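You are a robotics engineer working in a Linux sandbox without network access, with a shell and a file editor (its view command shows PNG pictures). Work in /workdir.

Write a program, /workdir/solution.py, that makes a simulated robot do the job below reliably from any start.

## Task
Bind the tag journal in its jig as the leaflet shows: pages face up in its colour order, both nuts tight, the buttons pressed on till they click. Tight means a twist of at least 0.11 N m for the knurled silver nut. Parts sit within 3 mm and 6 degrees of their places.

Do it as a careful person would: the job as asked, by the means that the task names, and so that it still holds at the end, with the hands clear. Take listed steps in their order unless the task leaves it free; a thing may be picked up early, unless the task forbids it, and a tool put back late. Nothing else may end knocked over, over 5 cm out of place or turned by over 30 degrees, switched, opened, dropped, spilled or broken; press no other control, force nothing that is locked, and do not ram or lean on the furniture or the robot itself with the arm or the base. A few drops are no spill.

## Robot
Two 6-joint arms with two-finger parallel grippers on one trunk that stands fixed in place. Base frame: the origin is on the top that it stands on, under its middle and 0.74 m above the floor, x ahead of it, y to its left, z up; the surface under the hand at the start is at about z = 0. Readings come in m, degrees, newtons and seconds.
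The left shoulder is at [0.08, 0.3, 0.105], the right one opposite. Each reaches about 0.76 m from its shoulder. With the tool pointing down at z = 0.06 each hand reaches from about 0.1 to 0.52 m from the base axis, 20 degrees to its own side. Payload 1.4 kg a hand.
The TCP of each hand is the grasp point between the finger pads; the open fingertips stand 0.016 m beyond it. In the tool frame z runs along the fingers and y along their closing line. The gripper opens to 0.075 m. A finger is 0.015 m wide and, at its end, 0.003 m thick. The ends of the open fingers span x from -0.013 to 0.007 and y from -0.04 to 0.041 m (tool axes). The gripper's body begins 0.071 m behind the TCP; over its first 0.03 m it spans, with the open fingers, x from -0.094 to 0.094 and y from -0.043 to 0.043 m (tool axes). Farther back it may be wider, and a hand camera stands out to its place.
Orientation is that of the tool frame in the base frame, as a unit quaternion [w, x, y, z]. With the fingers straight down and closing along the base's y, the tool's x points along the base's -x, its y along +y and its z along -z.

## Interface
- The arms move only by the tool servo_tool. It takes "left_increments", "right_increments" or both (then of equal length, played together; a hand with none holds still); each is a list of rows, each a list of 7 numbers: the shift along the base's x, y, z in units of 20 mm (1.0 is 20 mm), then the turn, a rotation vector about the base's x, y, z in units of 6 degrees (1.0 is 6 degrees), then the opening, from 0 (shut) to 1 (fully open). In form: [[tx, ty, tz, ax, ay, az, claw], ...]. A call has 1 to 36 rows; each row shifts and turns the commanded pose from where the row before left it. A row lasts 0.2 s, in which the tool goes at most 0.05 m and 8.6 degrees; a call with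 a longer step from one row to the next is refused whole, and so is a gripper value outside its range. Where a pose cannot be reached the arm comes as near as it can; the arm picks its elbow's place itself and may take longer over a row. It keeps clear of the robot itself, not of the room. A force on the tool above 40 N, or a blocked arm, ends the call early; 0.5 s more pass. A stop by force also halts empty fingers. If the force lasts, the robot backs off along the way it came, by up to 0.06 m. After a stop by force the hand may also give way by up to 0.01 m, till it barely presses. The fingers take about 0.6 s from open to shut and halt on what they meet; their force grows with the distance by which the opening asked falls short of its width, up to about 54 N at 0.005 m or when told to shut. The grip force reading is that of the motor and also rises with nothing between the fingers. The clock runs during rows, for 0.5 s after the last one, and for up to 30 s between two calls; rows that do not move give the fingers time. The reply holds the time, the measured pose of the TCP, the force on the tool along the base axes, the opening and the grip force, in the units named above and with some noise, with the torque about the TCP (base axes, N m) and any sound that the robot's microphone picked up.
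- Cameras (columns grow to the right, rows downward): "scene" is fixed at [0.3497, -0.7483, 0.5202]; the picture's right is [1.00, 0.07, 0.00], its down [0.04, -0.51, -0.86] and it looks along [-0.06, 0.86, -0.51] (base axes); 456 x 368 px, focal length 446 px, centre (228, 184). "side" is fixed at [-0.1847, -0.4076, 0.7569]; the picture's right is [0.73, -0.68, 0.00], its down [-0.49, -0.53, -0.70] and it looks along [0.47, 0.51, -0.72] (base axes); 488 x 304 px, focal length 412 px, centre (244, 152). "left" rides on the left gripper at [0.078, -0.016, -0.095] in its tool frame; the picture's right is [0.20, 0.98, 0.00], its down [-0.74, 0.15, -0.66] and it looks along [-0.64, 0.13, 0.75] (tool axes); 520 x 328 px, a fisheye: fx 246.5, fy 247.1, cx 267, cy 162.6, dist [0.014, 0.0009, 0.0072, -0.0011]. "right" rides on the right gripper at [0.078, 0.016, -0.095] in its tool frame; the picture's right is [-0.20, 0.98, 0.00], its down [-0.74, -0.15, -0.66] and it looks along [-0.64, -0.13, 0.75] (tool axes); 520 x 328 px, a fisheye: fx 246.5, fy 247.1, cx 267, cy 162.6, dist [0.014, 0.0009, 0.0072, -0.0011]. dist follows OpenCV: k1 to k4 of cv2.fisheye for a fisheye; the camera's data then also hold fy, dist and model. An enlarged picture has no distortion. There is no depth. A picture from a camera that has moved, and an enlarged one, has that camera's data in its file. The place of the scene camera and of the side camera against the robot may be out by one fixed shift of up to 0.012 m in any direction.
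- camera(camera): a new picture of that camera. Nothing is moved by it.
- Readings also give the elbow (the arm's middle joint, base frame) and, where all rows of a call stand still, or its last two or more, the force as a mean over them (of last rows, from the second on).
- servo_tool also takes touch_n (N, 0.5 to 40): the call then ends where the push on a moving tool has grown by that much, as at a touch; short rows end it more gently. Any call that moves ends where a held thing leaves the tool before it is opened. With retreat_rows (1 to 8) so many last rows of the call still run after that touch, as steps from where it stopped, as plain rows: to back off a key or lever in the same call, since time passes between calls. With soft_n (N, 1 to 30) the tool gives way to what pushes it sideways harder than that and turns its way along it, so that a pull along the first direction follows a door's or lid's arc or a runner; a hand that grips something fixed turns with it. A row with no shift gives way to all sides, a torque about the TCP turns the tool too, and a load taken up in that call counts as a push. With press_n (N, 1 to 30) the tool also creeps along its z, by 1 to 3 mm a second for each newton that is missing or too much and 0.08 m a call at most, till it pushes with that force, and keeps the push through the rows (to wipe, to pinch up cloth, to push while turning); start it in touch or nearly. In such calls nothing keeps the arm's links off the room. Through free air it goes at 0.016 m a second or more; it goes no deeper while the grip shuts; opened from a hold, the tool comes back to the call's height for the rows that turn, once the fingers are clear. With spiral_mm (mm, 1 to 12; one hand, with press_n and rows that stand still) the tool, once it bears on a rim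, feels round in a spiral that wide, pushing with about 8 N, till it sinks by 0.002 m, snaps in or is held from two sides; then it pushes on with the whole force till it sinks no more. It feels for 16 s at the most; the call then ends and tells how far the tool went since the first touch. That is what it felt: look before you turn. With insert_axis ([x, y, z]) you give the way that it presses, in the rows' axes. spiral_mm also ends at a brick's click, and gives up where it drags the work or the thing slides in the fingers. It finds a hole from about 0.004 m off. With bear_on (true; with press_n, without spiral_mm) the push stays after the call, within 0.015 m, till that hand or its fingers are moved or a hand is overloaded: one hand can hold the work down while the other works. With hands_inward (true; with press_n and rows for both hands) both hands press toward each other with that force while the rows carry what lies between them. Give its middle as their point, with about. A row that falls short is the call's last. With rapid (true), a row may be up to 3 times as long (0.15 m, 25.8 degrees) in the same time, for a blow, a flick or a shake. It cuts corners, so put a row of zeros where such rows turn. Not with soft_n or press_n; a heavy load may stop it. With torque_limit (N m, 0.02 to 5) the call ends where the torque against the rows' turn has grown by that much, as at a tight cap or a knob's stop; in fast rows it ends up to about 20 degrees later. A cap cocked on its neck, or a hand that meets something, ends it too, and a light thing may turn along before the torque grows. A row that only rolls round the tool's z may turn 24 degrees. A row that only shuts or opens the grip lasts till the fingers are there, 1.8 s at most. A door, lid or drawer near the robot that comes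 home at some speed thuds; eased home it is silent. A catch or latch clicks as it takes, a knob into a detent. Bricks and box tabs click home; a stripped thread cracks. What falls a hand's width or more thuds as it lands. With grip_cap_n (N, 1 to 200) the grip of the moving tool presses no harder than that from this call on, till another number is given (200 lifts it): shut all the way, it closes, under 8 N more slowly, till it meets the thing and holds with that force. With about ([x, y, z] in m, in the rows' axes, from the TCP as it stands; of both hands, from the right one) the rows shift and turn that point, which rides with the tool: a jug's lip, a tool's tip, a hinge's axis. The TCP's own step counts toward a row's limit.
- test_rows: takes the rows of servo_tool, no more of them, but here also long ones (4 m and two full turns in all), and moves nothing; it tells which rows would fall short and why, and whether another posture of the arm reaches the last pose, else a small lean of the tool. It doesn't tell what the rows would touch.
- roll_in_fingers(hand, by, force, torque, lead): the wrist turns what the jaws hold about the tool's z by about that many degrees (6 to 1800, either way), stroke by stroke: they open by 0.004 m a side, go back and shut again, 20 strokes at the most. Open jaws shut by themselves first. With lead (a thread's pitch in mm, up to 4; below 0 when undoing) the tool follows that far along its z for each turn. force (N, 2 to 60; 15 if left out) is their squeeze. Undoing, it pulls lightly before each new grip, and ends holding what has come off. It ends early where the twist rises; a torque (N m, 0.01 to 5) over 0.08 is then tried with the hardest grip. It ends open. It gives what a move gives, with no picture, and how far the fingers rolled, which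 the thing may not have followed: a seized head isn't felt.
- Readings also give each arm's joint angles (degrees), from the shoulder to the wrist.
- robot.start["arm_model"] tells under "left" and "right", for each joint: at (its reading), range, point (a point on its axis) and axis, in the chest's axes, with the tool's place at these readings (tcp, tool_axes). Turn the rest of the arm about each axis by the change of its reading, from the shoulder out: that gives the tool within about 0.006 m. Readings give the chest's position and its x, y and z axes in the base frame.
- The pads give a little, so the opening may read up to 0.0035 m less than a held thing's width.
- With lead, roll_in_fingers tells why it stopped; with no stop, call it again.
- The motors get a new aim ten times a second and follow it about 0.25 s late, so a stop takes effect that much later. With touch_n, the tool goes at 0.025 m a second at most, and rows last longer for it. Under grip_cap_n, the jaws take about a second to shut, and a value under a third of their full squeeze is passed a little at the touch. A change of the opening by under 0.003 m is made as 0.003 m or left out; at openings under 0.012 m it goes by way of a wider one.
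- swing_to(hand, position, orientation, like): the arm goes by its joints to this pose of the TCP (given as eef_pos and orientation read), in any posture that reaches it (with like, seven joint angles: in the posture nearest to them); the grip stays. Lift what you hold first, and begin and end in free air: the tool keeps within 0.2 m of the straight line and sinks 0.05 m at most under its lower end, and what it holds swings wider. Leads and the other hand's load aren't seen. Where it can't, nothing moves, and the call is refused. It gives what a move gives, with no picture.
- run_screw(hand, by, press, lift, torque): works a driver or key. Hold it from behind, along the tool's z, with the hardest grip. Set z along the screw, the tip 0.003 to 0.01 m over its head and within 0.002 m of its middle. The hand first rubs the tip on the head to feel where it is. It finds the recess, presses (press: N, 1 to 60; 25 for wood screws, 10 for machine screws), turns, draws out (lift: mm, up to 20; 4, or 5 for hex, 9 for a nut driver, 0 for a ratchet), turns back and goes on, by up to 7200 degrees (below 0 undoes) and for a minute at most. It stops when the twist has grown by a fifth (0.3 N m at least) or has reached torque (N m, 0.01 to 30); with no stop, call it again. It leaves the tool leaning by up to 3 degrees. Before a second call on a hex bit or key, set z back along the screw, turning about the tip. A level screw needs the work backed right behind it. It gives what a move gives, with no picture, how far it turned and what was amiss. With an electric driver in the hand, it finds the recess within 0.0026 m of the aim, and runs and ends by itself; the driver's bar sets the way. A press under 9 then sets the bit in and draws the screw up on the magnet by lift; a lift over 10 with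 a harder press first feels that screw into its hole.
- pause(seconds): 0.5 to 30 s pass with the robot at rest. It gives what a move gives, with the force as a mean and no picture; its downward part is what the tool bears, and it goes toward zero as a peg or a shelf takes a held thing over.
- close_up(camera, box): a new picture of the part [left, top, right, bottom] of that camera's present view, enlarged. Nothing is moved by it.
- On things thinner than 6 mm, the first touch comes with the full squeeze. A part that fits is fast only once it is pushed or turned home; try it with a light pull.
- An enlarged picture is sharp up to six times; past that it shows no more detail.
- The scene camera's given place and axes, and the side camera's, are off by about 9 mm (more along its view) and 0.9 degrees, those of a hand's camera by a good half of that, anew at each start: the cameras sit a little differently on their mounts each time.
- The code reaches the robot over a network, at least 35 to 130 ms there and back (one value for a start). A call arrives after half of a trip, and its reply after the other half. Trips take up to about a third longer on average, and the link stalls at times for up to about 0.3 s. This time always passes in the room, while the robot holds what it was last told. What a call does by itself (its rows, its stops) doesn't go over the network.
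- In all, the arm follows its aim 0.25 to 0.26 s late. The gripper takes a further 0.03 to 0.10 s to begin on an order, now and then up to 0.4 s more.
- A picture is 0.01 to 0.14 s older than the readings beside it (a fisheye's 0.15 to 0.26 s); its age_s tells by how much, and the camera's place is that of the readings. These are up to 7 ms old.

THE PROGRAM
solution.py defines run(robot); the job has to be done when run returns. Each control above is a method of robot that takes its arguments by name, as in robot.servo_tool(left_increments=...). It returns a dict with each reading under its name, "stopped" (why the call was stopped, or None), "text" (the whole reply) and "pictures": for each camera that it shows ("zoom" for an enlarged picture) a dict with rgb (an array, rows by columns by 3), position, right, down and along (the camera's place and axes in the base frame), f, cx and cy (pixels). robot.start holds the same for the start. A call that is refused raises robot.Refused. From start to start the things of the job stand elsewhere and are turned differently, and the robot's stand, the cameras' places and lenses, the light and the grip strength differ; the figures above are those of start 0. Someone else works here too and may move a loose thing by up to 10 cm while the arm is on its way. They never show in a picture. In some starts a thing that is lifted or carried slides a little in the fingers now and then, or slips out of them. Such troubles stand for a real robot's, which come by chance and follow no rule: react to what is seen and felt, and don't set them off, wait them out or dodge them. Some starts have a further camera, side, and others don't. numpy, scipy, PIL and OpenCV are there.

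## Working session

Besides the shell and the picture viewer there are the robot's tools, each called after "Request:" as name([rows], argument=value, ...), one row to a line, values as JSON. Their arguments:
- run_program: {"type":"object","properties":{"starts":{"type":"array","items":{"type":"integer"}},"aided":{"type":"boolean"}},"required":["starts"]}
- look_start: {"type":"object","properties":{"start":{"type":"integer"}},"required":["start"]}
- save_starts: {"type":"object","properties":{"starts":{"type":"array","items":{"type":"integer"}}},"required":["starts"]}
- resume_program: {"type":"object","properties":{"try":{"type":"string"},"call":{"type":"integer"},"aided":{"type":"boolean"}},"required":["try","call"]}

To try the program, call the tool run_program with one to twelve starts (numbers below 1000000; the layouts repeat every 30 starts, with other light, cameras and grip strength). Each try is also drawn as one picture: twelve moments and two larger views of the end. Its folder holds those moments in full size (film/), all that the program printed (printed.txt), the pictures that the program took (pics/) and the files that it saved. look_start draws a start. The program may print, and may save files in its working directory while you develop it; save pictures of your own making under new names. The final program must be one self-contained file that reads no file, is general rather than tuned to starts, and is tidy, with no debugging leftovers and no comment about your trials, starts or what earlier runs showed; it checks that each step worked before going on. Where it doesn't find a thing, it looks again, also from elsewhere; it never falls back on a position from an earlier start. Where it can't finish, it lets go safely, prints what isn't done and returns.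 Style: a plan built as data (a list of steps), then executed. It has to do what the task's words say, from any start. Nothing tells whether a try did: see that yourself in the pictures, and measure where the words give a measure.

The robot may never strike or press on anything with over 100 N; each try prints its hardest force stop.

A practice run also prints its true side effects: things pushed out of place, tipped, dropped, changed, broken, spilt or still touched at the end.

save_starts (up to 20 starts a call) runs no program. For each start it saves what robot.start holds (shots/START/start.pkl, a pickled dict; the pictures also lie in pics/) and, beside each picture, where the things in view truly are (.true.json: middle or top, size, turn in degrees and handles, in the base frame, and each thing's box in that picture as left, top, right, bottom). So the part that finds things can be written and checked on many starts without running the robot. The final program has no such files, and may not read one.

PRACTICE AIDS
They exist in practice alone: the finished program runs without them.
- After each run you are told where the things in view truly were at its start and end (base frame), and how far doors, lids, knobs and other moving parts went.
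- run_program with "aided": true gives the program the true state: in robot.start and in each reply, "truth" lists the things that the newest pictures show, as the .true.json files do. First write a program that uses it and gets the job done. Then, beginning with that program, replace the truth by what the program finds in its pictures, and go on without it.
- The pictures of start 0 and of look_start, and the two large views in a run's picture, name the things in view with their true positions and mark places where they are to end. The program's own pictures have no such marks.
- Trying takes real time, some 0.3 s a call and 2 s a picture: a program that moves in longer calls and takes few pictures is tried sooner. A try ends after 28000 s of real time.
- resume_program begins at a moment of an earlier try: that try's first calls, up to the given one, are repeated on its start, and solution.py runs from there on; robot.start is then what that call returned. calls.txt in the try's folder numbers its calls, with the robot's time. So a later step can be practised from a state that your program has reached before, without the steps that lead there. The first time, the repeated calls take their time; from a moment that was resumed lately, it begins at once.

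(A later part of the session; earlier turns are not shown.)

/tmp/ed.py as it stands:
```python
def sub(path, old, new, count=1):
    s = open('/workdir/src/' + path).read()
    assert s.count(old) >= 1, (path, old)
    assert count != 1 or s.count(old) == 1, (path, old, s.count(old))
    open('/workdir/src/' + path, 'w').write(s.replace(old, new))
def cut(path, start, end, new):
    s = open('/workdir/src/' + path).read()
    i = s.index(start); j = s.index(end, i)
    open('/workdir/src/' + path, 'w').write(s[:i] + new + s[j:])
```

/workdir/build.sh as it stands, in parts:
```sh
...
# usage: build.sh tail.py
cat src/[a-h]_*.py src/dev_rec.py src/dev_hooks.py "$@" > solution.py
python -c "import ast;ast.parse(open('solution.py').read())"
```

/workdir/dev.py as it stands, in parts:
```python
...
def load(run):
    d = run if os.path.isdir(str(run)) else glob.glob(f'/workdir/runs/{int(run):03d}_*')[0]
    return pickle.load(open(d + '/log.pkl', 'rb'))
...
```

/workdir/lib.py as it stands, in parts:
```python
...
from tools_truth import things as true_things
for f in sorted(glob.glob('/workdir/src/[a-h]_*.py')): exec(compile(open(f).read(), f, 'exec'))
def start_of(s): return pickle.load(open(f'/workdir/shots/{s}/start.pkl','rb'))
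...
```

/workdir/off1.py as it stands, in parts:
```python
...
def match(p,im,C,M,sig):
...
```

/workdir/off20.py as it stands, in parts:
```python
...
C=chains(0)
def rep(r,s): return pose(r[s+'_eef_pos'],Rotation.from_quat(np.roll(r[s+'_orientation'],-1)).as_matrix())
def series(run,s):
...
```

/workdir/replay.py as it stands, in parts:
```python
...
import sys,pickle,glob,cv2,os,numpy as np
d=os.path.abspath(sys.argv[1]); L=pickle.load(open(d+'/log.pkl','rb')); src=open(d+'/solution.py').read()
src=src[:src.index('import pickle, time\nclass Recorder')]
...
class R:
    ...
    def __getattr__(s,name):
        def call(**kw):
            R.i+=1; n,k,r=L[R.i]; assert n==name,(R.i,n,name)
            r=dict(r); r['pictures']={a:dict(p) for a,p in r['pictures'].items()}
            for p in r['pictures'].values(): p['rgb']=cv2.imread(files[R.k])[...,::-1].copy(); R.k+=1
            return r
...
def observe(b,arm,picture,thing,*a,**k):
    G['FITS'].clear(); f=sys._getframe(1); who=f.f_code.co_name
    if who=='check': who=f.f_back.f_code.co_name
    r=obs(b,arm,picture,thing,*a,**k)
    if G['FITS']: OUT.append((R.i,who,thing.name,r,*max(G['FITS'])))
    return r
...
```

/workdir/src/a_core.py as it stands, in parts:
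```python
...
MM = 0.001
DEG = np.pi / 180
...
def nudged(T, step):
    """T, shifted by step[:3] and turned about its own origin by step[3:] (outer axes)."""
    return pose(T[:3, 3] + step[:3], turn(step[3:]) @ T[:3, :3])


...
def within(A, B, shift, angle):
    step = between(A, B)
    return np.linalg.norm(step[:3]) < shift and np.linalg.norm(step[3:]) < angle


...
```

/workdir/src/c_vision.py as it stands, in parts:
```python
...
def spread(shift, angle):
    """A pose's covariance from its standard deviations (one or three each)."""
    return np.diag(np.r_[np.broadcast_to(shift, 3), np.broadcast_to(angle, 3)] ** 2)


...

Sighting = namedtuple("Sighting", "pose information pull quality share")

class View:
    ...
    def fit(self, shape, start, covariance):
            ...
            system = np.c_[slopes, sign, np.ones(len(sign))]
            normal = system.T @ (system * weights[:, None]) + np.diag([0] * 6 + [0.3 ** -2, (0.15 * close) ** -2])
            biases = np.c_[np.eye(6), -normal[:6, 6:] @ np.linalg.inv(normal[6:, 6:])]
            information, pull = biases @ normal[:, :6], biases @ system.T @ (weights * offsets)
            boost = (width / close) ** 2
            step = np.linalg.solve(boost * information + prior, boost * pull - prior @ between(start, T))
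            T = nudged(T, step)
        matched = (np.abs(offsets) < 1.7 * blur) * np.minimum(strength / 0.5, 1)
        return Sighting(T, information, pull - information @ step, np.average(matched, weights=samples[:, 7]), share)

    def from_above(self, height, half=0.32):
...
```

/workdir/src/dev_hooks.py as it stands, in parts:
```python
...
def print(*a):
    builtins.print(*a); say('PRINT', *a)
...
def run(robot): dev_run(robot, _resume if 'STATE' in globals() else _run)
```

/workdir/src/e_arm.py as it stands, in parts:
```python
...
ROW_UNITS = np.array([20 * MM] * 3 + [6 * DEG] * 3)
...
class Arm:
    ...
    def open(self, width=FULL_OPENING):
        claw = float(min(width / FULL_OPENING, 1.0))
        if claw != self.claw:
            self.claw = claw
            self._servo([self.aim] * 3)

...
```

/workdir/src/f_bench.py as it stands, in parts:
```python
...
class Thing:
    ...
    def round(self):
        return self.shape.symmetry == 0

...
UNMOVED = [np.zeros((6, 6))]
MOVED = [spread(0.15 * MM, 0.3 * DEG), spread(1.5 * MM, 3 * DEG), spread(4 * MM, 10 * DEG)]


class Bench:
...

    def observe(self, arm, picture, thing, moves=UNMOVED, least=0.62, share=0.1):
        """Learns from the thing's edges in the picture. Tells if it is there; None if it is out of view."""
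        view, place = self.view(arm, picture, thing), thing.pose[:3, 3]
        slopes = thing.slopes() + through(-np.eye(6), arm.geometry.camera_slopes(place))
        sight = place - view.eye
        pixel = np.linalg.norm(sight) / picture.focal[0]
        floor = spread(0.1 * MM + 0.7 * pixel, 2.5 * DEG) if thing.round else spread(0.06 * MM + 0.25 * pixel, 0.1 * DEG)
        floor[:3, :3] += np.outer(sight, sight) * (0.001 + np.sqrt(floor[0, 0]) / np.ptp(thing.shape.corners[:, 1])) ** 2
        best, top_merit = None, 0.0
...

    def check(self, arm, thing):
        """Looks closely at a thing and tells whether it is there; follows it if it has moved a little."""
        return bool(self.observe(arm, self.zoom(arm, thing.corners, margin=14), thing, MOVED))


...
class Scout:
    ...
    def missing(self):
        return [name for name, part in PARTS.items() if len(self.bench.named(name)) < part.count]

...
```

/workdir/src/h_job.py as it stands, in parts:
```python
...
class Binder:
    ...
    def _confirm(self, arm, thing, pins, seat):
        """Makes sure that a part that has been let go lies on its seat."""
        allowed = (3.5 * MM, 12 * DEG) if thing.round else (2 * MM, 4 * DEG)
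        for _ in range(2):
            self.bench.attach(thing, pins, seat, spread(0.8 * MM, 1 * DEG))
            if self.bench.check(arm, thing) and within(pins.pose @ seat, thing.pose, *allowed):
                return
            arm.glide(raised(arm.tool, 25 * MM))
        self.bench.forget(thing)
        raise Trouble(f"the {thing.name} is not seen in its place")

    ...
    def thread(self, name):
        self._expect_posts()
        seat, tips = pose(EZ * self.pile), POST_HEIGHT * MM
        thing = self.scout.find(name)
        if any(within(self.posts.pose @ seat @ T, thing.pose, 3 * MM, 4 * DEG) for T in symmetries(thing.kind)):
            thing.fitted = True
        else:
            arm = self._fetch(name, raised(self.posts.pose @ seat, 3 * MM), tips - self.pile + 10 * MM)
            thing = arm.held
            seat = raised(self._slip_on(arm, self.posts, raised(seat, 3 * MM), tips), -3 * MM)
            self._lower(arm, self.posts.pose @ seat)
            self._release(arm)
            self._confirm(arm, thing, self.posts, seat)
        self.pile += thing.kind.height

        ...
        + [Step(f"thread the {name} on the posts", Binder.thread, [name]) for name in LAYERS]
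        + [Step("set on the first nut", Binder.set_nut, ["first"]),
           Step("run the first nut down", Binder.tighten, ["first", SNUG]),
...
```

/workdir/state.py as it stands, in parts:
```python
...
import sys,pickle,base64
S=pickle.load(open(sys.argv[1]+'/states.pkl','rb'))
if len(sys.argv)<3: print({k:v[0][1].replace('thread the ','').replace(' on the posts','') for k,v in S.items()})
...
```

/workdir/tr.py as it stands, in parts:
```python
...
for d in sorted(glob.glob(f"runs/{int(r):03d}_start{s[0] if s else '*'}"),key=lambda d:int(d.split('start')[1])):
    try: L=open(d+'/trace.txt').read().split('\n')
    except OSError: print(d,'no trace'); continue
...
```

```bash
cd /workdir && cat > off46.py <<'E'
import pickle,glob,numpy as np,collections
R=[]
for f in sorted(glob.glob('runs/029_start*/fits.pkl')):
    s=f.split('start')[1].split('/')[0]
    R+=[(s,)+tuple(r) for r in pickle.load(open(f,'rb'))]
print(len(R))
G=collections.defaultdict(list)
for s,i,who,name,r,q,w,sh in R:
    k=name if name in('jig','posts','stud','nut','fingers','spacer','brass bar','black page') else ('button' if 'button' in name else 'page')
    if r: G[who,k].append((w,q,sh,s,i))
for k,v in sorted(G.items()):
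    v.sort(); a=np.array([x[:3] for x in v])
    print(k,len(v),'weak',np.percentile(a[:,0],(0,2,10,50)).round(2),'q',np.percentile(a[:,1],(0,2,10,50)).round(2),[(f'{x[3]}:{x[4]}',round(x[0],2),round(x[1],2)) for x in v[:3]])
print()
for r in R:
    if r[2]=='_confirm' and (r[6]<.7 or not r[4] or r[5]<.8): print(r[:5],np.round(r[5:],2))
E
python off46.py | sed 's/np.float64//g'
```

```text
3660
('_confirm', 'black page') 8 weak [0.54 0.58 0.71 0.81] q [0.75 0.76 0.79 0.86] [('102:104', (0.54), (0.75)), ('100:102', (0.78), (0.83)), ('100:104', (0.79), (0.8))]
('_confirm', 'brass bar') 6 weak [0.91 0.91 0.92 0.93] q [0.94 0.94 0.94 0.97] [('105:548', (0.91), (0.94)), ('96:527', (0.92), (0.95)), ('91:561', (0.93), (0.97))]
('_confirm', 'nut') 12 weak [0.85 0.85 0.87 0.92] q [0.91 0.91 0.91 0.94] [('91:609', (0.85), (0.91)), ('100:555', (0.87), (0.93)), ('105:776', (0.87), (0.91))]
('_confirm', 'page') 36 weak [0.23 0.6  0.81 0.82] q [0.66 0.77 0.88 0.92] [('102:210', (0.23), (0.66)), ('102:406', (0.76), (0.89)), ('96:421', (0.77), (0.82))]
('_confirm', 'spacer') 36 weak [0.58 0.69 0.87 0.96] q [0.63 0.84 0.94 0.98] [('102:241', (0.58), (0.63)), ('102:437', (0.73), (0.92)), ('100:354', (0.8), (0.94))]
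('_identify', 'black page') 7 weak [0.45 0.48 0.6  0.79] q [0.65 0.67 0.75 0.92] [('100:114', (0.45), (0.65)), ('96:27', (0.71), (0.81)), ('105:26', (0.78), (0.89))]
('_identify', 'brass bar') 6 weak [0.9  0.9  0.91 0.99] q [0.9  0.9  0.92 0.99] [('105:36', (0.9), (0.9)), ('96:43', (0.91), (0.93)), ('100:70', (0.98), (0.98))]
('_identify', 'button') 12 weak [0.82 0.82 0.85 0.95] q [0.85 0.86 0.89 0.97] [('100:57', (0.82), (0.85)), ('96:45', (0.84), (0.94)), ('96:44', (0.88), (0.91))]
('_identify', 'jig') 6 weak [0.88 0.88 0.89 0.93] q [0.93 0.93 0.93 0.94] [('102:12', (0.88), (0.94)), ('91:36', (0.9), (0.93)), ('100:18', (0.92), (0.93))]
('_identify', 'nut') 13 weak [0.57 0.6  0.73 0.92] q [0.68 0.7  0.78 0.94] [('105:18', (0.57), (0.68)), ('91:86', (0.71), (0.76)), ('96:17', (0.78), (0.85))]
('_identify', 'page') 38 weak [0.74 0.76 0.82 0.84] q [0.9  0.9  0.92 0.93] [('105:5', (0.74), (0.9)), ('102:34', (0.77), (0.9)), ('96:93', (0.8), (0.91))]
('_identify', 'spacer') 36 weak [0.95 0.96 0.97 1.  ] q [0.96 0.96 0.98 1.  ] [('96:28', (0.95), (0.96)), ('100:26', (0.96), (0.97)), ('91:20', (0.97), (0.97))]
('_put_down', 'nut') 2 weak [0.87 0.87 0.87 0.88] q [0.88 0.88 0.89 0.91] [('91:577', (0.87), (0.88)), ('91:582', (0.89), (0.94))]
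('_put_down', 'page') 2 weak [0.75 0.75 0.75 0.77] q [0.87 0.87 0.87 0.89] [('91:301', (0.75), (0.87)), ('91:306', (0.79), (0.9))]
('_sight', 'black page') 28 weak [0.63 0.63 0.68 0.8 ] q [0.71 0.71 0.76 0.83] [('105:131', (0.63), (0.82)), ('96:107', (0.64), (0.72)), ('101:86', (0.67), (0.77))]
('_sight', 'brass bar') 24 weak [0.75 0.76 0.81 0.95] q [0.92 0.92 0.94 0.98] [('105:534', (0.75), (0.92)), ('105:536', (0.76), (0.93)), ('101:473', (0.8), (0.94))]
('_sight', 'button') 48 weak [0.97 0.98 0.98 0.99] q [0.99 0.99 0.99 1.  ] [('101:743', (0.97), (0.99)), ('101:741', (0.98), (0.99)), ('101:739', (0.98), (0.99))]
('_sight', 'jig') 843 weak [0.44 0.76 0.81 0.9 ] q [0.83 0.89 0.93 0.95] [('96:690', (0.44), (0.9)), ('96:673', (0.51), (0.9)), ('101:473', (0.56), (0.92))]
('_sight', 'nut') 504 weak [0.64 0.71 0.78 0.87] q [0.67 0.81 0.85 0.92] [('105:895', (0.64), (0.77)), ('96:682', (0.65), (0.67)), ('96:633', (0.66), (0.73))]
('_sight', 'page') 192 weak [0.41 0.75 0.84 0.94] q [0.7  0.89 0.92 0.96] [('96:809', (0.41), (0.9)), ('100:427', (0.69), (0.7)), ('105:435', (0.71), (0.88))]
('_sight', 'posts') 399 weak [0.4  0.57 0.63 0.85] q [0.62 0.65 0.73 0.89] [('101:498', (0.4), (0.64)), ('101:543', (0.43), (0.63)), ('101:502', (0.43), (0.65))]
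('_sight', 'spacer') 144 weak [0.66 0.74 0.79 0.91] q [0.84 0.87 0.92 0.96] [('96:257', (0.66), (0.87)), ('105:292', (0.71), (0.87)), ('96:205', (0.73), (0.91))]
('_sight', 'stud') 12 weak [0.85 0.85 0.88 0.91] q [0.88 0.88 0.9  0.93] [('101:737', (0.85), (0.88)), ('102:1311', (0.88), (0.93)), ('100:832', (0.88), (0.91))]
('_take', 'black page') 7 weak [0.7  0.7  0.71 0.74] q [0.79 0.79 0.8  0.82] [('102:81', (0.7), (0.82)), ('105:129', (0.71), (0.82)), ('100:83', (0.72), (0.79))]
('_take', 'brass bar') 6 weak [0.84 0.85 0.9  0.98] q [0.95 0.95 0.97 0.99] [('101:465', (0.84), (0.95)), ('105:530', (0.96), (0.99)), ('100:511', (0.97), (0.99))]
('_take', 'button') 11 weak [0.98 0.98 0.98 1.  ] q [0.99 0.99 0.99 1.  ] [('102:1351', (0.98), (0.99)), ('101:764', (0.98), (0.99)), ('101:734', (0.99), (0.99))]
('_take', 'nut') 13 weak [0.87 0.87 0.88 0.94] q [0.89 0.89 0.91 0.96] [('96:654', (0.87), (0.89)), ('101:494', (0.88), (0.92)), ('91:574', (0.88), (0.94))]
('_take', 'page') 38 weak [0.64 0.68 0.74 0.85] q [0.79 0.79 0.82 0.9 ] [('96:404', (0.64), (0.79)), ('105:318', (0.7), (0.82)), ('91:299', (0.72), (0.85))]
('_take', 'spacer') 36 weak [0.76 0.77 0.83 0.91] q [0.91 0.91 0.94 0.97] [('105:466', (0.76), (0.92)), ('96:433', (0.78), (0.91)), ('101:289', (0.79), (0.93))]
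('look', 'black page') 19 weak [0.77 0.78 0.8  0.92] q [0.81 0.82 0.86 0.94] [('105:107', (0.77), (0.81)), ('101:56', (0.79), (0.83)), ('101:31', (0.8), (0.89))]
('look', 'brass bar') 33 weak [0.77 0.77 0.79 0.96] q [0.83 0.84 0.87 0.97] [('105:457', (0.77), (0.84)), ('105:63', (0.77), (0.83)), ('96:424', (0.78), (0.86))]
('look', 'jig') 53 weak [0.69 0.71 0.78 0.86] q [0.81 0.82 0.85 0.9 ] [('101:60', (0.69), (0.81)), ('105:43', (0.71), (0.82)), ('91:73', (0.71), (0.83))]
('look', 'page') 185 weak [0.67 0.69 0.79 0.93] q [0.8  0.83 0.88 0.95] [('91:181', (0.67), (0.87)), ('100:17', (0.67), (0.85)), ('96:246', (0.69), (0.88))]
('look', 'spacer') 232 weak [0.73 0.75 0.8  0.94] q [0.8  0.83 0.87 0.95] [('105:191', (0.73), (0.84)), ('105:191', (0.73), (0.86)), ('96:52', (0.73), (0.81))]
('still_there', 'black page') 21 weak [0.67 0.67 0.77 0.81] q [0.73 0.77 0.83 0.9 ] [('96:101', (0.67), (0.73)), ('101:75', (0.67), (0.83)), ('96:99', (0.77), (0.82))]
('still_there', 'brass bar') 18 weak [0.87 0.88 0.91 0.97] q [0.9  0.91 0.93 0.97] [('91:537', (0.87), (0.9)), ('91:539', (0.9), (0.92)), ('100:507', (0.92), (0.95))]
('still_there', 'button') 34 weak [0.92 0.92 0.93 0.98] q [0.94 0.94 0.95 0.99] [('100:796', (0.92), (0.94)), ('91:847', (0.92), (0.95)), ('102:1301', (0.92), (0.95))]
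('still_there', 'nut') 41 weak [0.8  0.8  0.85 0.93] q [0.82 0.84 0.89 0.95] [('91:566', (0.8), (0.82)), ('91:570', (0.8), (0.85)), ('96:533', (0.84), (0.88))]
('still_there', 'page') 117 weak [0.71 0.77 0.83 0.89] q [0.87 0.89 0.91 0.93] [('101:373', (0.71), (0.87)), ('91:295', (0.72), (0.87)), ('101:256', (0.77), (0.89))]
('still_there', 'spacer') 108 weak [0.93 0.95 0.97 1.  ] q [0.97 0.98 0.99 1.  ] [('101:400', (0.93), (0.97)), ('101:342', (0.94), (0.98)), ('101:106', (0.95), (0.98))]

('102', 104, '_confirm', 'black page', True) [0.75 0.54 0.91]
('102', 210, '_confirm', 'pink page', True) [0.66 0.23 0.71]
('102', 241, '_confirm', 'spacer', True) [0.63 0.58 0.74]
```

```bash
cd /workdir && grep -H SEATED runs/02[79]_*/trace.txt | sed 's/runs\///; s/\/trace.txt//' | python -c "
import sys,re,numpy as np,collections
G=collections.defaultdict(list)
for l in sys.stdin:
    m=re.match(r'(\S+):\[(\d+)\]\s+SEATED (.*) \[(.*)\]',l); v=np.array(m[4].split(),float); k=m[3] if m[3] in('spacer','nut','brass bar','black page','red cover') else 'page'
    G[k].append((np.linalg.norm(v[:3]),np.linalg.norm(v[3:]),m[1],m[2],v))
for k,v in G.items():
    a=np.array([x[:2] for x in v]); print(k,len(v),np.percentile(a[:,0],(50,90,100)).round(1),np.percentile(a[:,1],(50,90,100)).round(1))
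    for x in sorted(v,key=lambda x:-x[0])[:3]+sorted(v,key=lambda x:-x[1])[:2]: print('   ',x[2],x[3],x[4])
"; ./tr.py 029:100 95..118 -w 190
```

```text
black page 24 [1.2 1.6 1.9] [0.3 0.9 1.1]
    027_start33 107 [ 0.3  1.5  1.1  0.2 -0.   0.1]
    027_start56 81 [-0.6 -0.1  1.6  0.6 -0.4  0. ]
    027_start51 84 [ 0.2  1.1  1.2  0.4 -0.6  0.6]
    027_start53 189 [-0.6  0.6 -0.  -1.1 -0.2  0.1]
    029_start97 102 [ 0.   0.3  0.7 -0.9  0.3  0. ]
spacer 144 [0.5 0.9 1.5] [0.5 1.  1.9]
    029_start106 115 [-0.7  1.   0.8 -0.  -0.1 -0.1]
    027_start34 318 [-1.2 -0.6  0.4 -0.9 -0.1 -0.2]
    027_start49 187 [-1.  -0.6  0.3 -0.4  0.  -0. ]
    029_start105 486 [-0.6 -0.2 -0.2 -0.7 -0.4 -1.7]
    029_start95 323 [ 0.2  0.5  0.  -1.2  0.3  0.3]
page 120 [0.6 1.  1.9] [0.4 0.7 2.2]
    029_start102 210 [ 1.9 -0.   0.3 -0.   0.5 -0.4]
    027_start32 220 [-0.8  1.1 -0.9 -2.2 -0.4  0.1]
    027_start53 314 [-0.5  1.3  0.1 -0.8  0.1  1.5]
    027_start32 220 [-0.8  1.1 -0.9 -2.2 -0.4  0.1]
    029_start96 301 [-0.3  0.3  0.2 -0.3  0.1 -2.1]
red cover 24 [0.6 0.8 1.1] [0.5 0.6 1.6]
    027_start39 490 [-0.6 -0.6 -0.7 -0.5 -0.1  0.2]
    029_start103 484 [ 0.6 -0.  -0.8 -0.3  0.2  0. ]
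    027_start37 586 [-0.6 -0.5 -0.2 -0.5 -0.1 -0.1]
    029_start95 480 [-0.1  0.5 -0.2 -0.5  0.   1.5]
    029_start101 453 [-0.2  0.3 -0.3 -0.7 -0.  -0.1]
brass bar 23 [0.5 1.1 1.2] [0.5 0.8 0.8]
    029_start106 538 [ 0.6 -0.9 -0.5 -0.2  0.2 -0.3]
    027_start33 508 [ 0.8 -0.6 -0.4 -0.2 -0.  -0. ]
    027_start46 543 [-0.8 -0.   0.7 -0.1 -0.2 -0. ]
    027_start56 469 [ 0.2 -0.  -0.4 -0.7  0.2 -0.4]
    029_start103 515 [ 0.3 -0.1 -0.2 -0.7  0.4 -0.2]
nut 42 [0.4 0.8 1.2] [0.2 0.2 0.3]
    029_start95 533 [ 0.7 -0.7  0.6  0.2  0.1  0. ]
    029_start103 615 [-1.1 -0.  -0.2  0.2 -0.2 -0. ]
    029_start105 683 [ 0.6  0.8  0.5 -0.2  0.1  0. ]
    027_start37 765 [ 0.1  0.5  0.3 -0.3 -0.  -0. ]
    027_start56 501 [ 0.2  0.4  0.2 -0.2  0.2  0. ]
[95] servo l 5 tool [337.2 -65.0 69.9] lag [0.4 0.3 0.5] F [4 -6 1] Mz -0.01 op 55.4 23.8
[95] SINKS black page True from [0.7 0.5 3.0] to [-0.3 -0.4 -6.8]
[96] servo l 3 tool [337.9 -64.2 66.6] lag [0.5 0.5 5.5] F [5 -6 9] Mz 0.04 op 55.4 24.1
[97] servo l 4 tool [338.1 -65.7 74.0] lag [0.7 -1.0 2.6] F [-5 7 -2] Mz -0.02 op 55.4 23.5
[98] servo l 3 tool [337.5 -63.7 59.6] lag [0.1 0.9 -1.5] F [6 -8 1] Mz 0.04 op 55.4 24.4
[99] servo l 10 tool [337.3 -64.1 31.6] lag [-0.1 0.6 1.0] F [3 -4 1] Mz 0.01 op 55.4 24.0
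[100] servo l 3 tool [337.1 -65.5 32.6] lag [-0.3 -0.9 2.2] F [-1 1 0] Mz 0.02 op 66.4 0.0
[101] servo l 7 tool [337.9 -66.8 58.7] lag [0.8 -1.3 1.2] F [-3 4 -2] Mz 0.0 op 66.4 0.1
[102] obs l black page True q70/70/83 sh0.88 chi7/3/0 [-1.7 1.2 1.1 0.3 0.0 -0.1] at [335.0 -65.5 13.6] T[12,0,0] y-90 t0
[103] servo l 7 tool [338.1 -66.7 85.6] lag [0.2 0.2 2.0] F [-5 7 -3] Mz 0.03 op 66.4 0.0
[104] obs l black page True q62/66/80 sh0.88 chi6/3/0 [-1.5 1.5 1.1 0.5 -0.0 -0.0] at [335.2 -65.2 13.6] T[12,0,0] y-90 t0
[105] servo l 7 tool [340.0 -66.9 110.5] lag [1.9 -0.3 0.0] F [-6 7 -3] Mz 0.0 op 66.4 0.1
[105] TROUBLE in _confirm the black page is not seen in its place
[105] PRINT thread the black page on the posts: the black page is not seen in its place
[106] servo l 7 tool [340.1 -67.0 110.5] lag [0.1 -0.1 -0.0] F [-5 6 -3] Mz -0.01 op 66.4 0.1
[107] servo r 7 tool [268.0 -460.6 125.5] lag [-0.6 0.1 0.1] F [3 -1 1] Mz -0.05 op 75.0 0.2
[108] servo l 7 tool [340.1 -67.1 110.5] lag [0.0 -0.1 -0.0] F [-4 5 -2] Mz 0.01 op 66.4 0.0
[109] servo l 3 tool [338.4 -65.3 106.7] lag [-1.7 1.7 -3.9] F [4 -5 2] Mz 0.02 op 75.0 0.0
[111] identify None [336.7 -66.8 50.5] [0.49, 0.49, 0.47] 
[112] identify None [336.7 -64.5 13.0] [0.8, 0.68, 0.68] 
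[113] identify None [330.2 -222.9 32.1] [0.56, 0.51, 0.5] 
[114] obs l black page True q65 sh0.91 chi0 [-0.5 1.3 1.9 0.5 0.1 0.1] at [336.1 -63.8 14.7] T[11,-2,-1] y-90 t0
[114] identify black page [338.4 -61.7 23.0] [0.8, 0.78, 0.69] T[11,-2,-1] y-90 t0
[115] servo l 34 tool [269.9 458.0 125.9] lag [-0.5 -2.0 0.7] F [3 2 2] Mz 0.0 op 75.0 0.0
[115] WAY black page [336.8 -117.3 16.6] [0.2 -0.6 57.0] right cost 13 z [-0.2 0.6 -57.0] x [0.0 -1.0] op 74 
[116] servo r 32 tool [335.7 -63.9 86.1] lag [-0.5 -1.0 1.9] F [2 2 1] Mz 0.03 op 75.0 0.1
[117] servo r 3 tool [335.7 -63.9 86.0] lag [-0.3 -0.5 0.9] F [1 1 2] Mz 0.05 op 75.0 0.0
```

```bash
cd /workdir && grep -H -B1 SEATED runs/02[5-9]_*/trace.txt | grep ' obs ' | sed 's/runs\///; s/\/trace.txt//' | python -c "
import sys,re,numpy as np,collections
G=collections.defaultdict(list)
for l in sys.stdin:
    m=re.match(r'(\S+)-\[(\d+)\]\s+obs . (.*) True q(\S+) sh(\S+)',l); q=[int(x) for x in m[4].split('/')]; k=m[3]
    G[k].append((max(x-5*i for i,x in enumerate(q)),m[4],m[1],m[2]))
for k,v in G.items():
    v.sort(); print(k,len(v),[x[1:] for x in v[:5]])
"
```

```text
spacer 146 [('63/47/57', '029_start102', '241'), ('66/68/74', '025_start0', '609'), ('69/68', '025_start0', '147'), ('89/90/90', '029_start106', '115'), ('90', '027_start33', '139')]
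pink page 25 [('65/66/53', '029_start102', '210'), ('91', '025_start0', '456'), ('91', '027_start37', '267'), ('91', '027_start39', '179'), ('91', '027_start46', '184')]
black page 24 [('63/62/62', '027_start39', '108'), ('63/66/67', '027_start51', '84'), ('73/67/65', '027_start56', '81'), ('74/71/74', '029_start107', '105'), ('75/75/75', '029_start102', '104')]
cream page 24 [('58/70/58', '027_start53', '314'), ('76/74/75', '027_start32', '220'), ('87/71/63', '029_start107', '233'), ('88', '029_start103', '220'), ('89', '027_start49', '215')]
teal page 24 [('84/84/73', '029_start95', '290'), ('90', '027_start47', '329'), ('90', '027_start58', '340'), ('91', '027_start32', '285'), ('91', '027_start33', '293')]
yellow page 24 [('79/71/80', '027_start49', '340'), ('81/67/61', '029_start95', '356'), ('85/69/72', '029_start96', '360'), ('88/70/71', '029_start103', '350'), ('89', '029_start102', '406')]
purple page 24 [('82/81/57', '029_start96', '421'), ('86/86/67', '029_start105', '454'), ('90', '029_start106', '444'), ('91', '027_start47', '446'), ('91', '027_start53', '817')]
red cover 24 [('95', '027_start33', '480'), ('96', '027_start46', '513'), ('96', '029_start103', '484'), ('96', '029_start98', '459'), ('97', '027_start53', '877')]
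brass bar 23 [('91', '029_start107', '537'), ('92', '027_start53', '936'), ('93', '029_start95', '507'), ('94', '027_start37', '619'), ('94', '029_start105', '548')]
nut 42 [('86/87/85', '029_start103', '615'), ('91', '029_start105', '776'), ('91', '029_start91', '609'), ('92', '027_start33', '534'), ('92', '027_start33', '602')]
```

```bash
cd /workdir && ./show.py 027:39 108 && cp pics/m.png pics/a.png && ./show.py 027:51 84 && cp pics/m.png pics/b.png && ./show.py 027:53 314 && cp pics/m.png pics/c.png && ./show.py 029:100 102 && python -c "
import cv2,numpy as np
I=[cv2.imread(f'pics/{n}.png') for n in 'abcm']; I=[cv2.resize(i,(700,int(700*i.shape[0]/i.shape[1]))) for i in I]; h=max(i.shape[0] for i in I)
I=[np.pad(i,((0,h-i.shape[0]),(0,0),(0,0))) for i in I]; cv2.imwrite('pics/m2.png',np.vstack([np.hstack(I[:2]),np.hstack(I[2:])]))"; cat show.py
```

```text
#!/usr/bin/env python
# show.py RUN idx... [-c cols] [-s scale] [-raw]: pictures of a recorded run with the fits drawn on
from dev import *
a=sys.argv[1:]; opt=lambda k,d:(float(a[a.index(k)+1]) if k in a else d)
run=a[0] if os.path.isdir(a[0]) else (glob.glob(f"runs/{int(a[0].split(':')[0]):03d}_start{a[0].split(':')[1]}") if ':' in a[0] else glob.glob(f'runs/{int(a[0]):03d}_*'))[0]
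L=load(run); k=opt('-s',1); ims=[]
for t in a[1:]:
    if t.startswith('-'): break
    lo,hi=(map(int,t.split('..')) if '..' in t else (int(t),int(t)))
    for i in range(lo,min(hi+1,len(L))):
        if not L[i][2]['pictures']: continue
        im=cv2.resize(pic(L[i])['rgb'],None,fx=k,fy=k,interpolation=cv2.INTER_CUBIC if k>1 else cv2.INTER_AREA); N=[n for n in L[i][2].get('notes',[]) if 'px' in n]
        if '-best' in a and N: N=[max(N,key=lambda n:n['q'])]
        if '-raw' not in a:
            for n in N:
                for (x,y),s in zip((n['px'].astype(float)+.5)*k-.5,n['sure']): cv2.circle(im,(int(x*8),int(y*8)),7,((0,255,0) if n['q']>.7 else (255,0,0)) if s else (0,120,255),-1,cv2.LINE_AA,3)
        ims.append(label(im,f"{i} "+' '.join(f"{n['q']:.2f}" for n in N[:6])))
sheet(ims,int(min(opt('-c',3),len(ims))))
```

View /workdir/pics/m2.png

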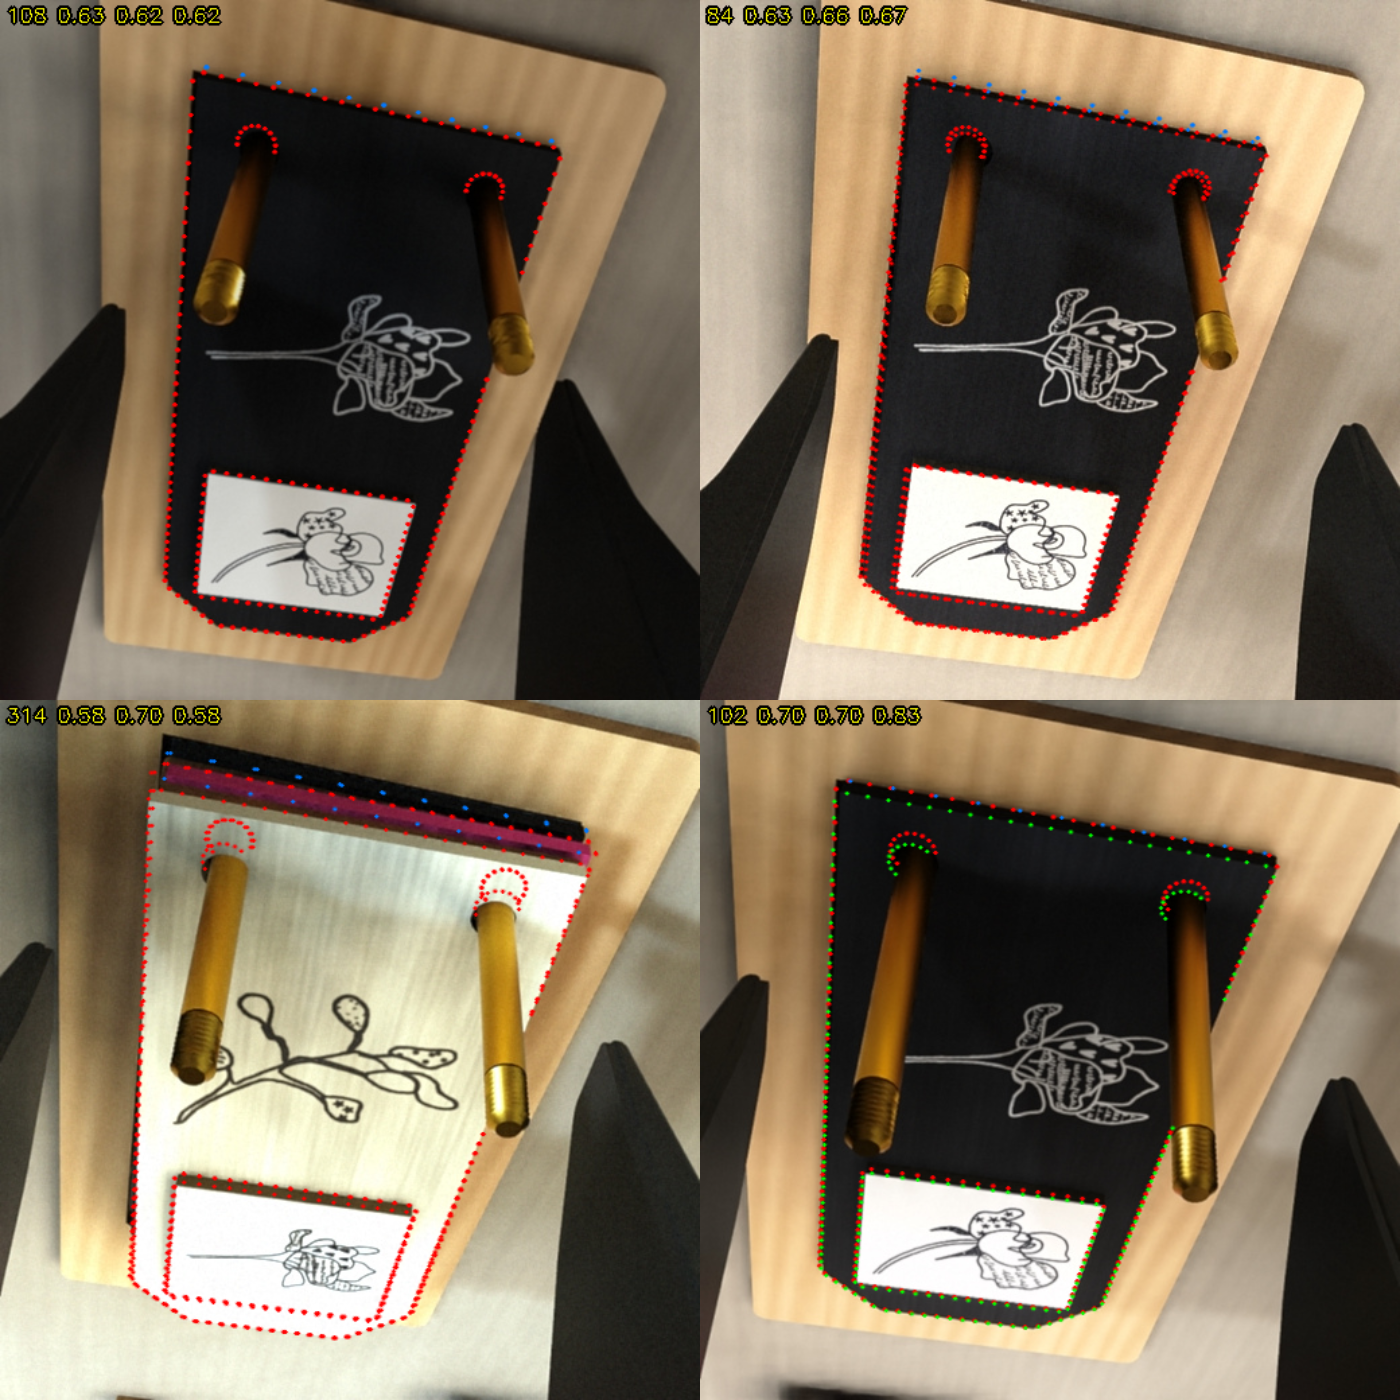

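```bash
cd /workdir && sed -i 's/R.i+=1; n,k,r=L\[R.i\]; assert n==name,(R.i,n,name)/R.i+=1; n,k,r=L[R.i]; assert n==name and R.i<=LIM,(R.i,n,name)/; s/^d=os.path.abspath/LIM=int(sys.argv[2]) if len(sys.argv)>2 else 1e9\nd=os.path.abspath/' replay.py && sed -i "s/OUT.append((R.i,who,thing.name,r,\*max(G\['FITS'\])))/OUT.append((R.i,who,thing.name,r,*max(G['FITS']))); who=='_confirm' and print(d[-12:],R.i,thing.name,np.round(G['FITS'],2).tolist())/" replay.py && time (printf '%s\n' "runs/027_start53 315" "runs/027_start39 109" "runs/027_start51 85" "runs/027_start32 221" "runs/027_start56 82" "runs/029_start107 106" | OMP_NUM_THREADS=1 OPENBLAS_NUM_THREADS=1 xargs -P2 -L1 timeout 500 python replay.py 2>&1 | grep -v -e diverged -e '^/workdir')
```

```text
/027_start39 108 black page [[0.63, 0.53, 0.9], [0.62, 0.53, 0.91], [0.62, 0.53, 0.91]]
/027_start51 82 black page [[0.52, 0.42, 0.91], [0.64, 0.61, 0.92], [0.66, 0.65, 0.92]]
/027_start51 84 black page [[0.63, 0.58, 0.91], [0.66, 0.64, 0.93], [0.67, 0.66, 0.93]]
thread the black page on the posts: the black page does not sit in the fingers as it should
thread the black page on the posts: the black page slipped out of the fingers
/027_start53 189 black page [[0.88, 0.81, 0.88], [0.88, 0.81, 0.88], [0.88, 0.81, 0.88]]
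/027_start53 222 spacer [[0.97, 0.93, 0.71]]
/027_start53 250 pink page [[1.0, 1.0, 0.47]]
/027_start53 282 spacer [[0.93, 0.8, 0.55]]
/027_start53 314 cream page [[0.58, 0.51, 0.91], [0.7, 0.57, 0.89], [0.58, 0.53, 0.91]]
/027_start56 81 black page [[0.73, 0.71, 0.88], [0.67, 0.45, 0.91], [0.65, 0.59, 0.91]]
/027_start32 94 black page [[0.78, 0.76, 0.89], [0.77, 0.75, 0.89], [0.78, 0.77, 0.89]]
/027_start32 126 spacer [[0.98, 0.96, 0.74]]
/027_start32 160 pink page [[0.97, 0.94, 0.56]]
/027_start32 189 spacer [[0.95, 0.94, 0.68]]
/027_start32 220 cream page [[0.76, 0.74, 0.87], [0.74, 0.71, 0.89], [0.75, 0.57, 0.86]]
029_start107 105 black page [[0.74, 0.71, 0.9], [0.71, 0.66, 0.91], [0.74, 0.66, 0.91]]
real	4m24.762s
user	7m1.037s
sys	0m8.358s
```

```bash
cd /workdir && grep -n "weakest\|def check\|allowed = " src/[a-h]*.py; cat > e1.py <<'E'
from ed import *
sub('c_vision.py', """        return Sighting(T, information, pull - information @ step, np.average(matched, weights=samples[:, 7]), share)
""", """        return Sighting(T, information, pull - information @ step, support(matched, normals, samples[:, 7]), share)
""")
sub('c_vision.py', """Sighting = namedtuple(""", '''def support(matched, normals, weights):
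    """The share of the edges that is matched; less where those that run one way are all but missing."""
    found, due = (normals.T @ (normals * w[:, None]) + 2 * np.eye(2) for w in (matched * weights, weights))
    return min(np.average(matched, weights=weights), 1.5 * np.linalg.eigvals(np.linalg.solve(due, found)).real.min())


Sighting = namedtuple(''')
sub('f_bench.py', "def check(self, arm, thing):", "def check(self, arm, thing, least=FAIR_MATCH):")
sub('f_bench.py', "margin=14), thing, MOVED))", "margin=14), thing, MOVED, least))")
sub('f_bench.py', "moves=UNMOVED, least=0.62,", "moves=UNMOVED, least=FAIR_MATCH,")
sub('f_bench.py', "spread(4 * MM, 10 * DEG)]\n", "spread(4 * MM, 10 * DEG)]\nFAIR_MATCH = 0.62\n")
sub('h_job.py', """        allowed = (3.5 * MM, 12 * DEG) if thing.round else (2 * MM, 4 * DEG)
""", """        least, angle = 0.72 if thing.small else 0.55, (12 if thing.round else 4) * DEG
""")
sub('h_job.py', "if self.bench.check(arm, thing) and within(pins.pose @ seat, thing.pose, *allowed):", "if self.bench.check(arm, thing, least) and within(pins.pose @ seat, thing.pose, 3.5 * MM, angle):")
sub('h_job.py', "thing.pose, 3 * MM, 4 * DEG) for T", "thing.pose, 4.5 * MM, 4 * DEG) for T")
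E
python e1.py && sed -i 's/run the first nut down\|tighten/&/' off33.py && cat off33.py; cat off31.py | head -50
```

```text
src/f_bench.py:190:    def check(self, arm, thing):
src/h_job.py:194:        allowed = (3.5 * MM, 12 * DEG) if thing.round else (2 * MM, 4 * DEG)
# per-stroke true rotation of the nut
import pickle,numpy as np,sys,glob
for d in sorted(glob.glob(f'runs/{int(sys.argv[1]):03d}_start*')):
    L=pickle.load(open(d+'/log.pkl','rb')); out=[]; pend=None; yaw=None; lastpos=None
    tool=None
    for i,(n,k,r) in enumerate(L):
        if n=='servo_tool' and 'refused' not in r:
            side='left' if 'left_increments' in k else 'right'; tool=np.array(r[side+'_eef_pos'])
            if 'torque_limit' in k:
                rows=np.array(k[side+'_increments'])
                if r['stopped']: 
                    import re; m=int(re.search(r'row (\d+)',r['stopped'])[1]); rows=rows[:m]
                if pend is None: pend=[i,0,'',0,0]
                pend[1]+=rows[:,5].sum()*6; pend[2]+='S' if r['stopped'] else ''; pend[3]=max(pend[3],r[side+'_moment'][2]); pend[4]=r[side+'_opening']*1000
        if n=='close_up':
            nuts=[t for t in r.get('truth',[]) if 'nut' in t['name'] and t['centre'][2]>.04]
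            if nuts:
                cur={round(t['centre'][0]/.036-.0):t['yaw'] for t in nuts}
                cur={int(t['centre'][0]>np.mean([x['centre'][0] for x in r['truth'] if 'brass' in x['name']] or [0])):t['yaw'] for t in nuts}
                if pend and yaw:
                    dy=[(yaw[j]-cur[j]+30)%360-30 for j in cur if j in yaw]
                    out.append(f"{pend[0]}:{-pend[1]:.0f}{pend[2]}>{max(dy,key=abs):.0f}({pend[3]:.2f})"); pend=None
                yaw={**(yaw or {}),**cur}
    import re
    if pend: out.append(f"{pend[0]}:{-pend[1]:.0f}{pend[2]}>?({pend[3]:.2f})")
    steps=[int(x) for x in re.findall(r'\[(\d+)\] STEP (?:run the|tighten)',open(d+'/trace.txt').read())]+[99999]
    G=[[o.split(':')[1] for o in out if a<int(o.split(':')[0])<b] for a,b in zip(steps,steps[1:])]
    print(d[-3:],' | '.join(f'n{len(g)} '+' '.join(g[-3 if k else -1:]).replace('(0.00)','').replace('(0.','(') for k,g in enumerate(G)))
# offline: small-part recognition on the 008 recordings
from lib import *
import time
def cases(starts):
  for st in starts:
    L=load(f'runs/008_start{st}'); 
    for i,e in enumerate(L):
        if e[0]=='camera':
            p=Picture(pic(e)); v=View(p,p.read,[]); spots=None; truth=e[2]['truth']
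        elif e[0]=='close_up':
            if spots is None: spots=v.small_candidates(.012)
            z=Picture(pic(e)); vz=View(z,z.read,[])
            T=[t for t in truth if 'nut' in t['name'] or 'button' in t['name']]
            t=min(T,key=lambda t:np.linalg.norm(vz.project(np.array(t['centre']))-z.size/2))
            near=[s for s in spots if np.linalg.norm(s-t['centre'])<.03]
            yield st,i,vz,t,(min(near,key=lambda s:np.linalg.norm(s-t['centre'])) if near else None)
if __name__=='__main__':
  ims=[]; n=ok=0
  for st,i,vz,t,spot in cases(map(int,sys.argv[1:])):
    n+=1; t0=time.time()
    r=spot is not None and recognise(vz,small_attempts([NUT,SMALL_BUTTON,LARGE_BUTTON],spot,vz.eye,.03),['nut','teal button','cream button'])
    tilt=np.degrees(np.arccos(abs(r[1][2,2]))) if r else -1
    good=r and r[0].split()[0] in t['name'] and abs(tilt-t['tilt'])<12
    ok+=bool(good)
    if not good or t['tilt']>5:
        im=vz.picture.rgb.copy()
        if spot is not None: cv2.drawMarker(im,tuple(map(int,vz.project(spot))),(255,0,0))
        if r:
            for u in vz.project(apply(r[1],vz._visible(PARTS[r[0]].kind.shape,r[1])[0][:,:3])): cv2.circle(im,tuple(map(int,u)),2,(0,255,0),-1)
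        ims.append(label(cv2.resize(im[60:-60,60:-60],(220,220),interpolation=cv2.INTER_AREA),f"{st}:{i} t{t['tilt']} {tilt:.0f} q{vz.fit(PARTS[r[0]].kind.shape,r[1],MOVED[0]).quality if r else 0:.2f}"))
  print(ok,n); sheet(ims,7)
```

```bash
cd /workdir && sed -i 's/(?:run the|tighten)/(?:run the|tighten|make sure)/' off33.py && cat state.py && (OMP_NUM_THREADS=1 timeout 550 python off31.py 0 1 2 3 4 5 7 9 16 17 21 28 > /tmp/off31.txt 2>&1 &) ; cat > mock.py <<'E'
# mock.py RUNDIR TAG: runs tighten from a saved state against an ideal robot
import sys,pickle,zlib,base64,re,glob,os,numpy as np
d=os.path.abspath(sys.argv[1]); S=pickle.load(open(d+'/states.pkl','rb')); L=pickle.load(open(d+'/log.pkl','rb'))
call=[c for c,(t,_) in S.items() if t[1]=='set on the first nut'][0]
exec(''.join(open(f).read() for f in sorted(glob.glob('src/[a-h]_*.py'))+['src/dev_rec.py','src/dev_hooks.py']))
os.chdir('/tmp')
STATE,STATE_CALL=base64.b64encode(S[call][1]),call; STATE_STEP=S[call][0][0]; STATE_END=STATE_STEP+1
class M:
    class Refused(Exception): pass
    start=L[0][2]; turned=0; T={}
    def rep(s,**k):
        r=dict(L[call-1][2]); r['pictures']={}; r['stopped']=None; r['text']=''; r.pop('heard',None)
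        for side,T in s.T.items():
            r[side+'_eef_pos']=T[:3,3]; r[side+'_orientation']=np.roll(Rotation.from_matrix(T[:3,:3]).as_quat(),1)
            r[side+'_opening']=max(s.claw[side]*.075,.0155); r[side+'_moment']=[0,0,.3 if s.turned>2270 and not s.claw[side] else .07]
        return r
    def servo_tool(s,**k):
        for side in s.T:
            for row in k.get(side+'_increments',[]):
                assert np.linalg.norm(row[3:6])*6<8.6 and np.linalg.norm(row[:3])<2.5
                s.T[side]=nudged(s.T[side],np.array(row[:6])*ROW_UNITS); s.claw[side]=row[6]; s.turned-=row[5]*6*(row[6]==0)
                if 'torque_limit' in k and s.turned>2270: r=s.rep(); r['stopped']='torque'; return r
        return s.rep()
    def test_rows(s,**k): return s.rep()
    def close_up(s,camera,box):
        r=s.rep(); C=s.T[camera]@s.mount[camera]
        r['pictures']={'zoom':dict(rgb=np.zeros((300,300,3),np.uint8),f=900,cx=150,cy=150,position=C[:3,3],right=C[:3,0],down=C[:3,1],along=C[:3,2])}; return r
_r=restore
def restore():
    b=_r(); M.T={a.side:a.aim for a in b.bench.arms}; M.claw={a.side:a.claw for a in b.bench.arms}; M.mount={a.side:a.geometry.drawn_mount for a in b.bench.arms}; return b
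run(M())
E
python mock.py runs/029_start102 && grep -v ' obs ' /tmp/trace.txt | cut -c1-150 | (head -32; echo ...; tail -28)
```

```text
#!/usr/bin/env python
# state.py RUNDIR [call [steps]]: lists the snapshots, or writes src/state.py
import sys,pickle,base64
S=pickle.load(open(sys.argv[1]+'/states.pkl','rb'))
if len(sys.argv)<3: print({k:v[0][1].replace('thread the ','').replace(' on the posts','') for k,v in S.items()})
else:
    tag,data=S[int(sys.argv[2])]
    open('src/state.py','w').write(f"\nSTATE_CALL = {sys.argv[2]}\nSTATE_STEP = {tag[0]}\nSTATE_END = {tag[0]+int(sys.argv[3]) if len(sys.argv)>3 else 99}\nSTATE = {base64.b64encode(data)!r}\n")Traceback (most recent call last):
  File "/workdir/mock.py", line 31, in <module>
    run(M())
    ~~~^^^^^
  File "<string>", line 2074, in run
  File "<string>", line 2044, in dev_run
  File "<string>", line 1955, in __init__
  File "<string>", line 1961, in _pack
KeyError: 'rgb'
```

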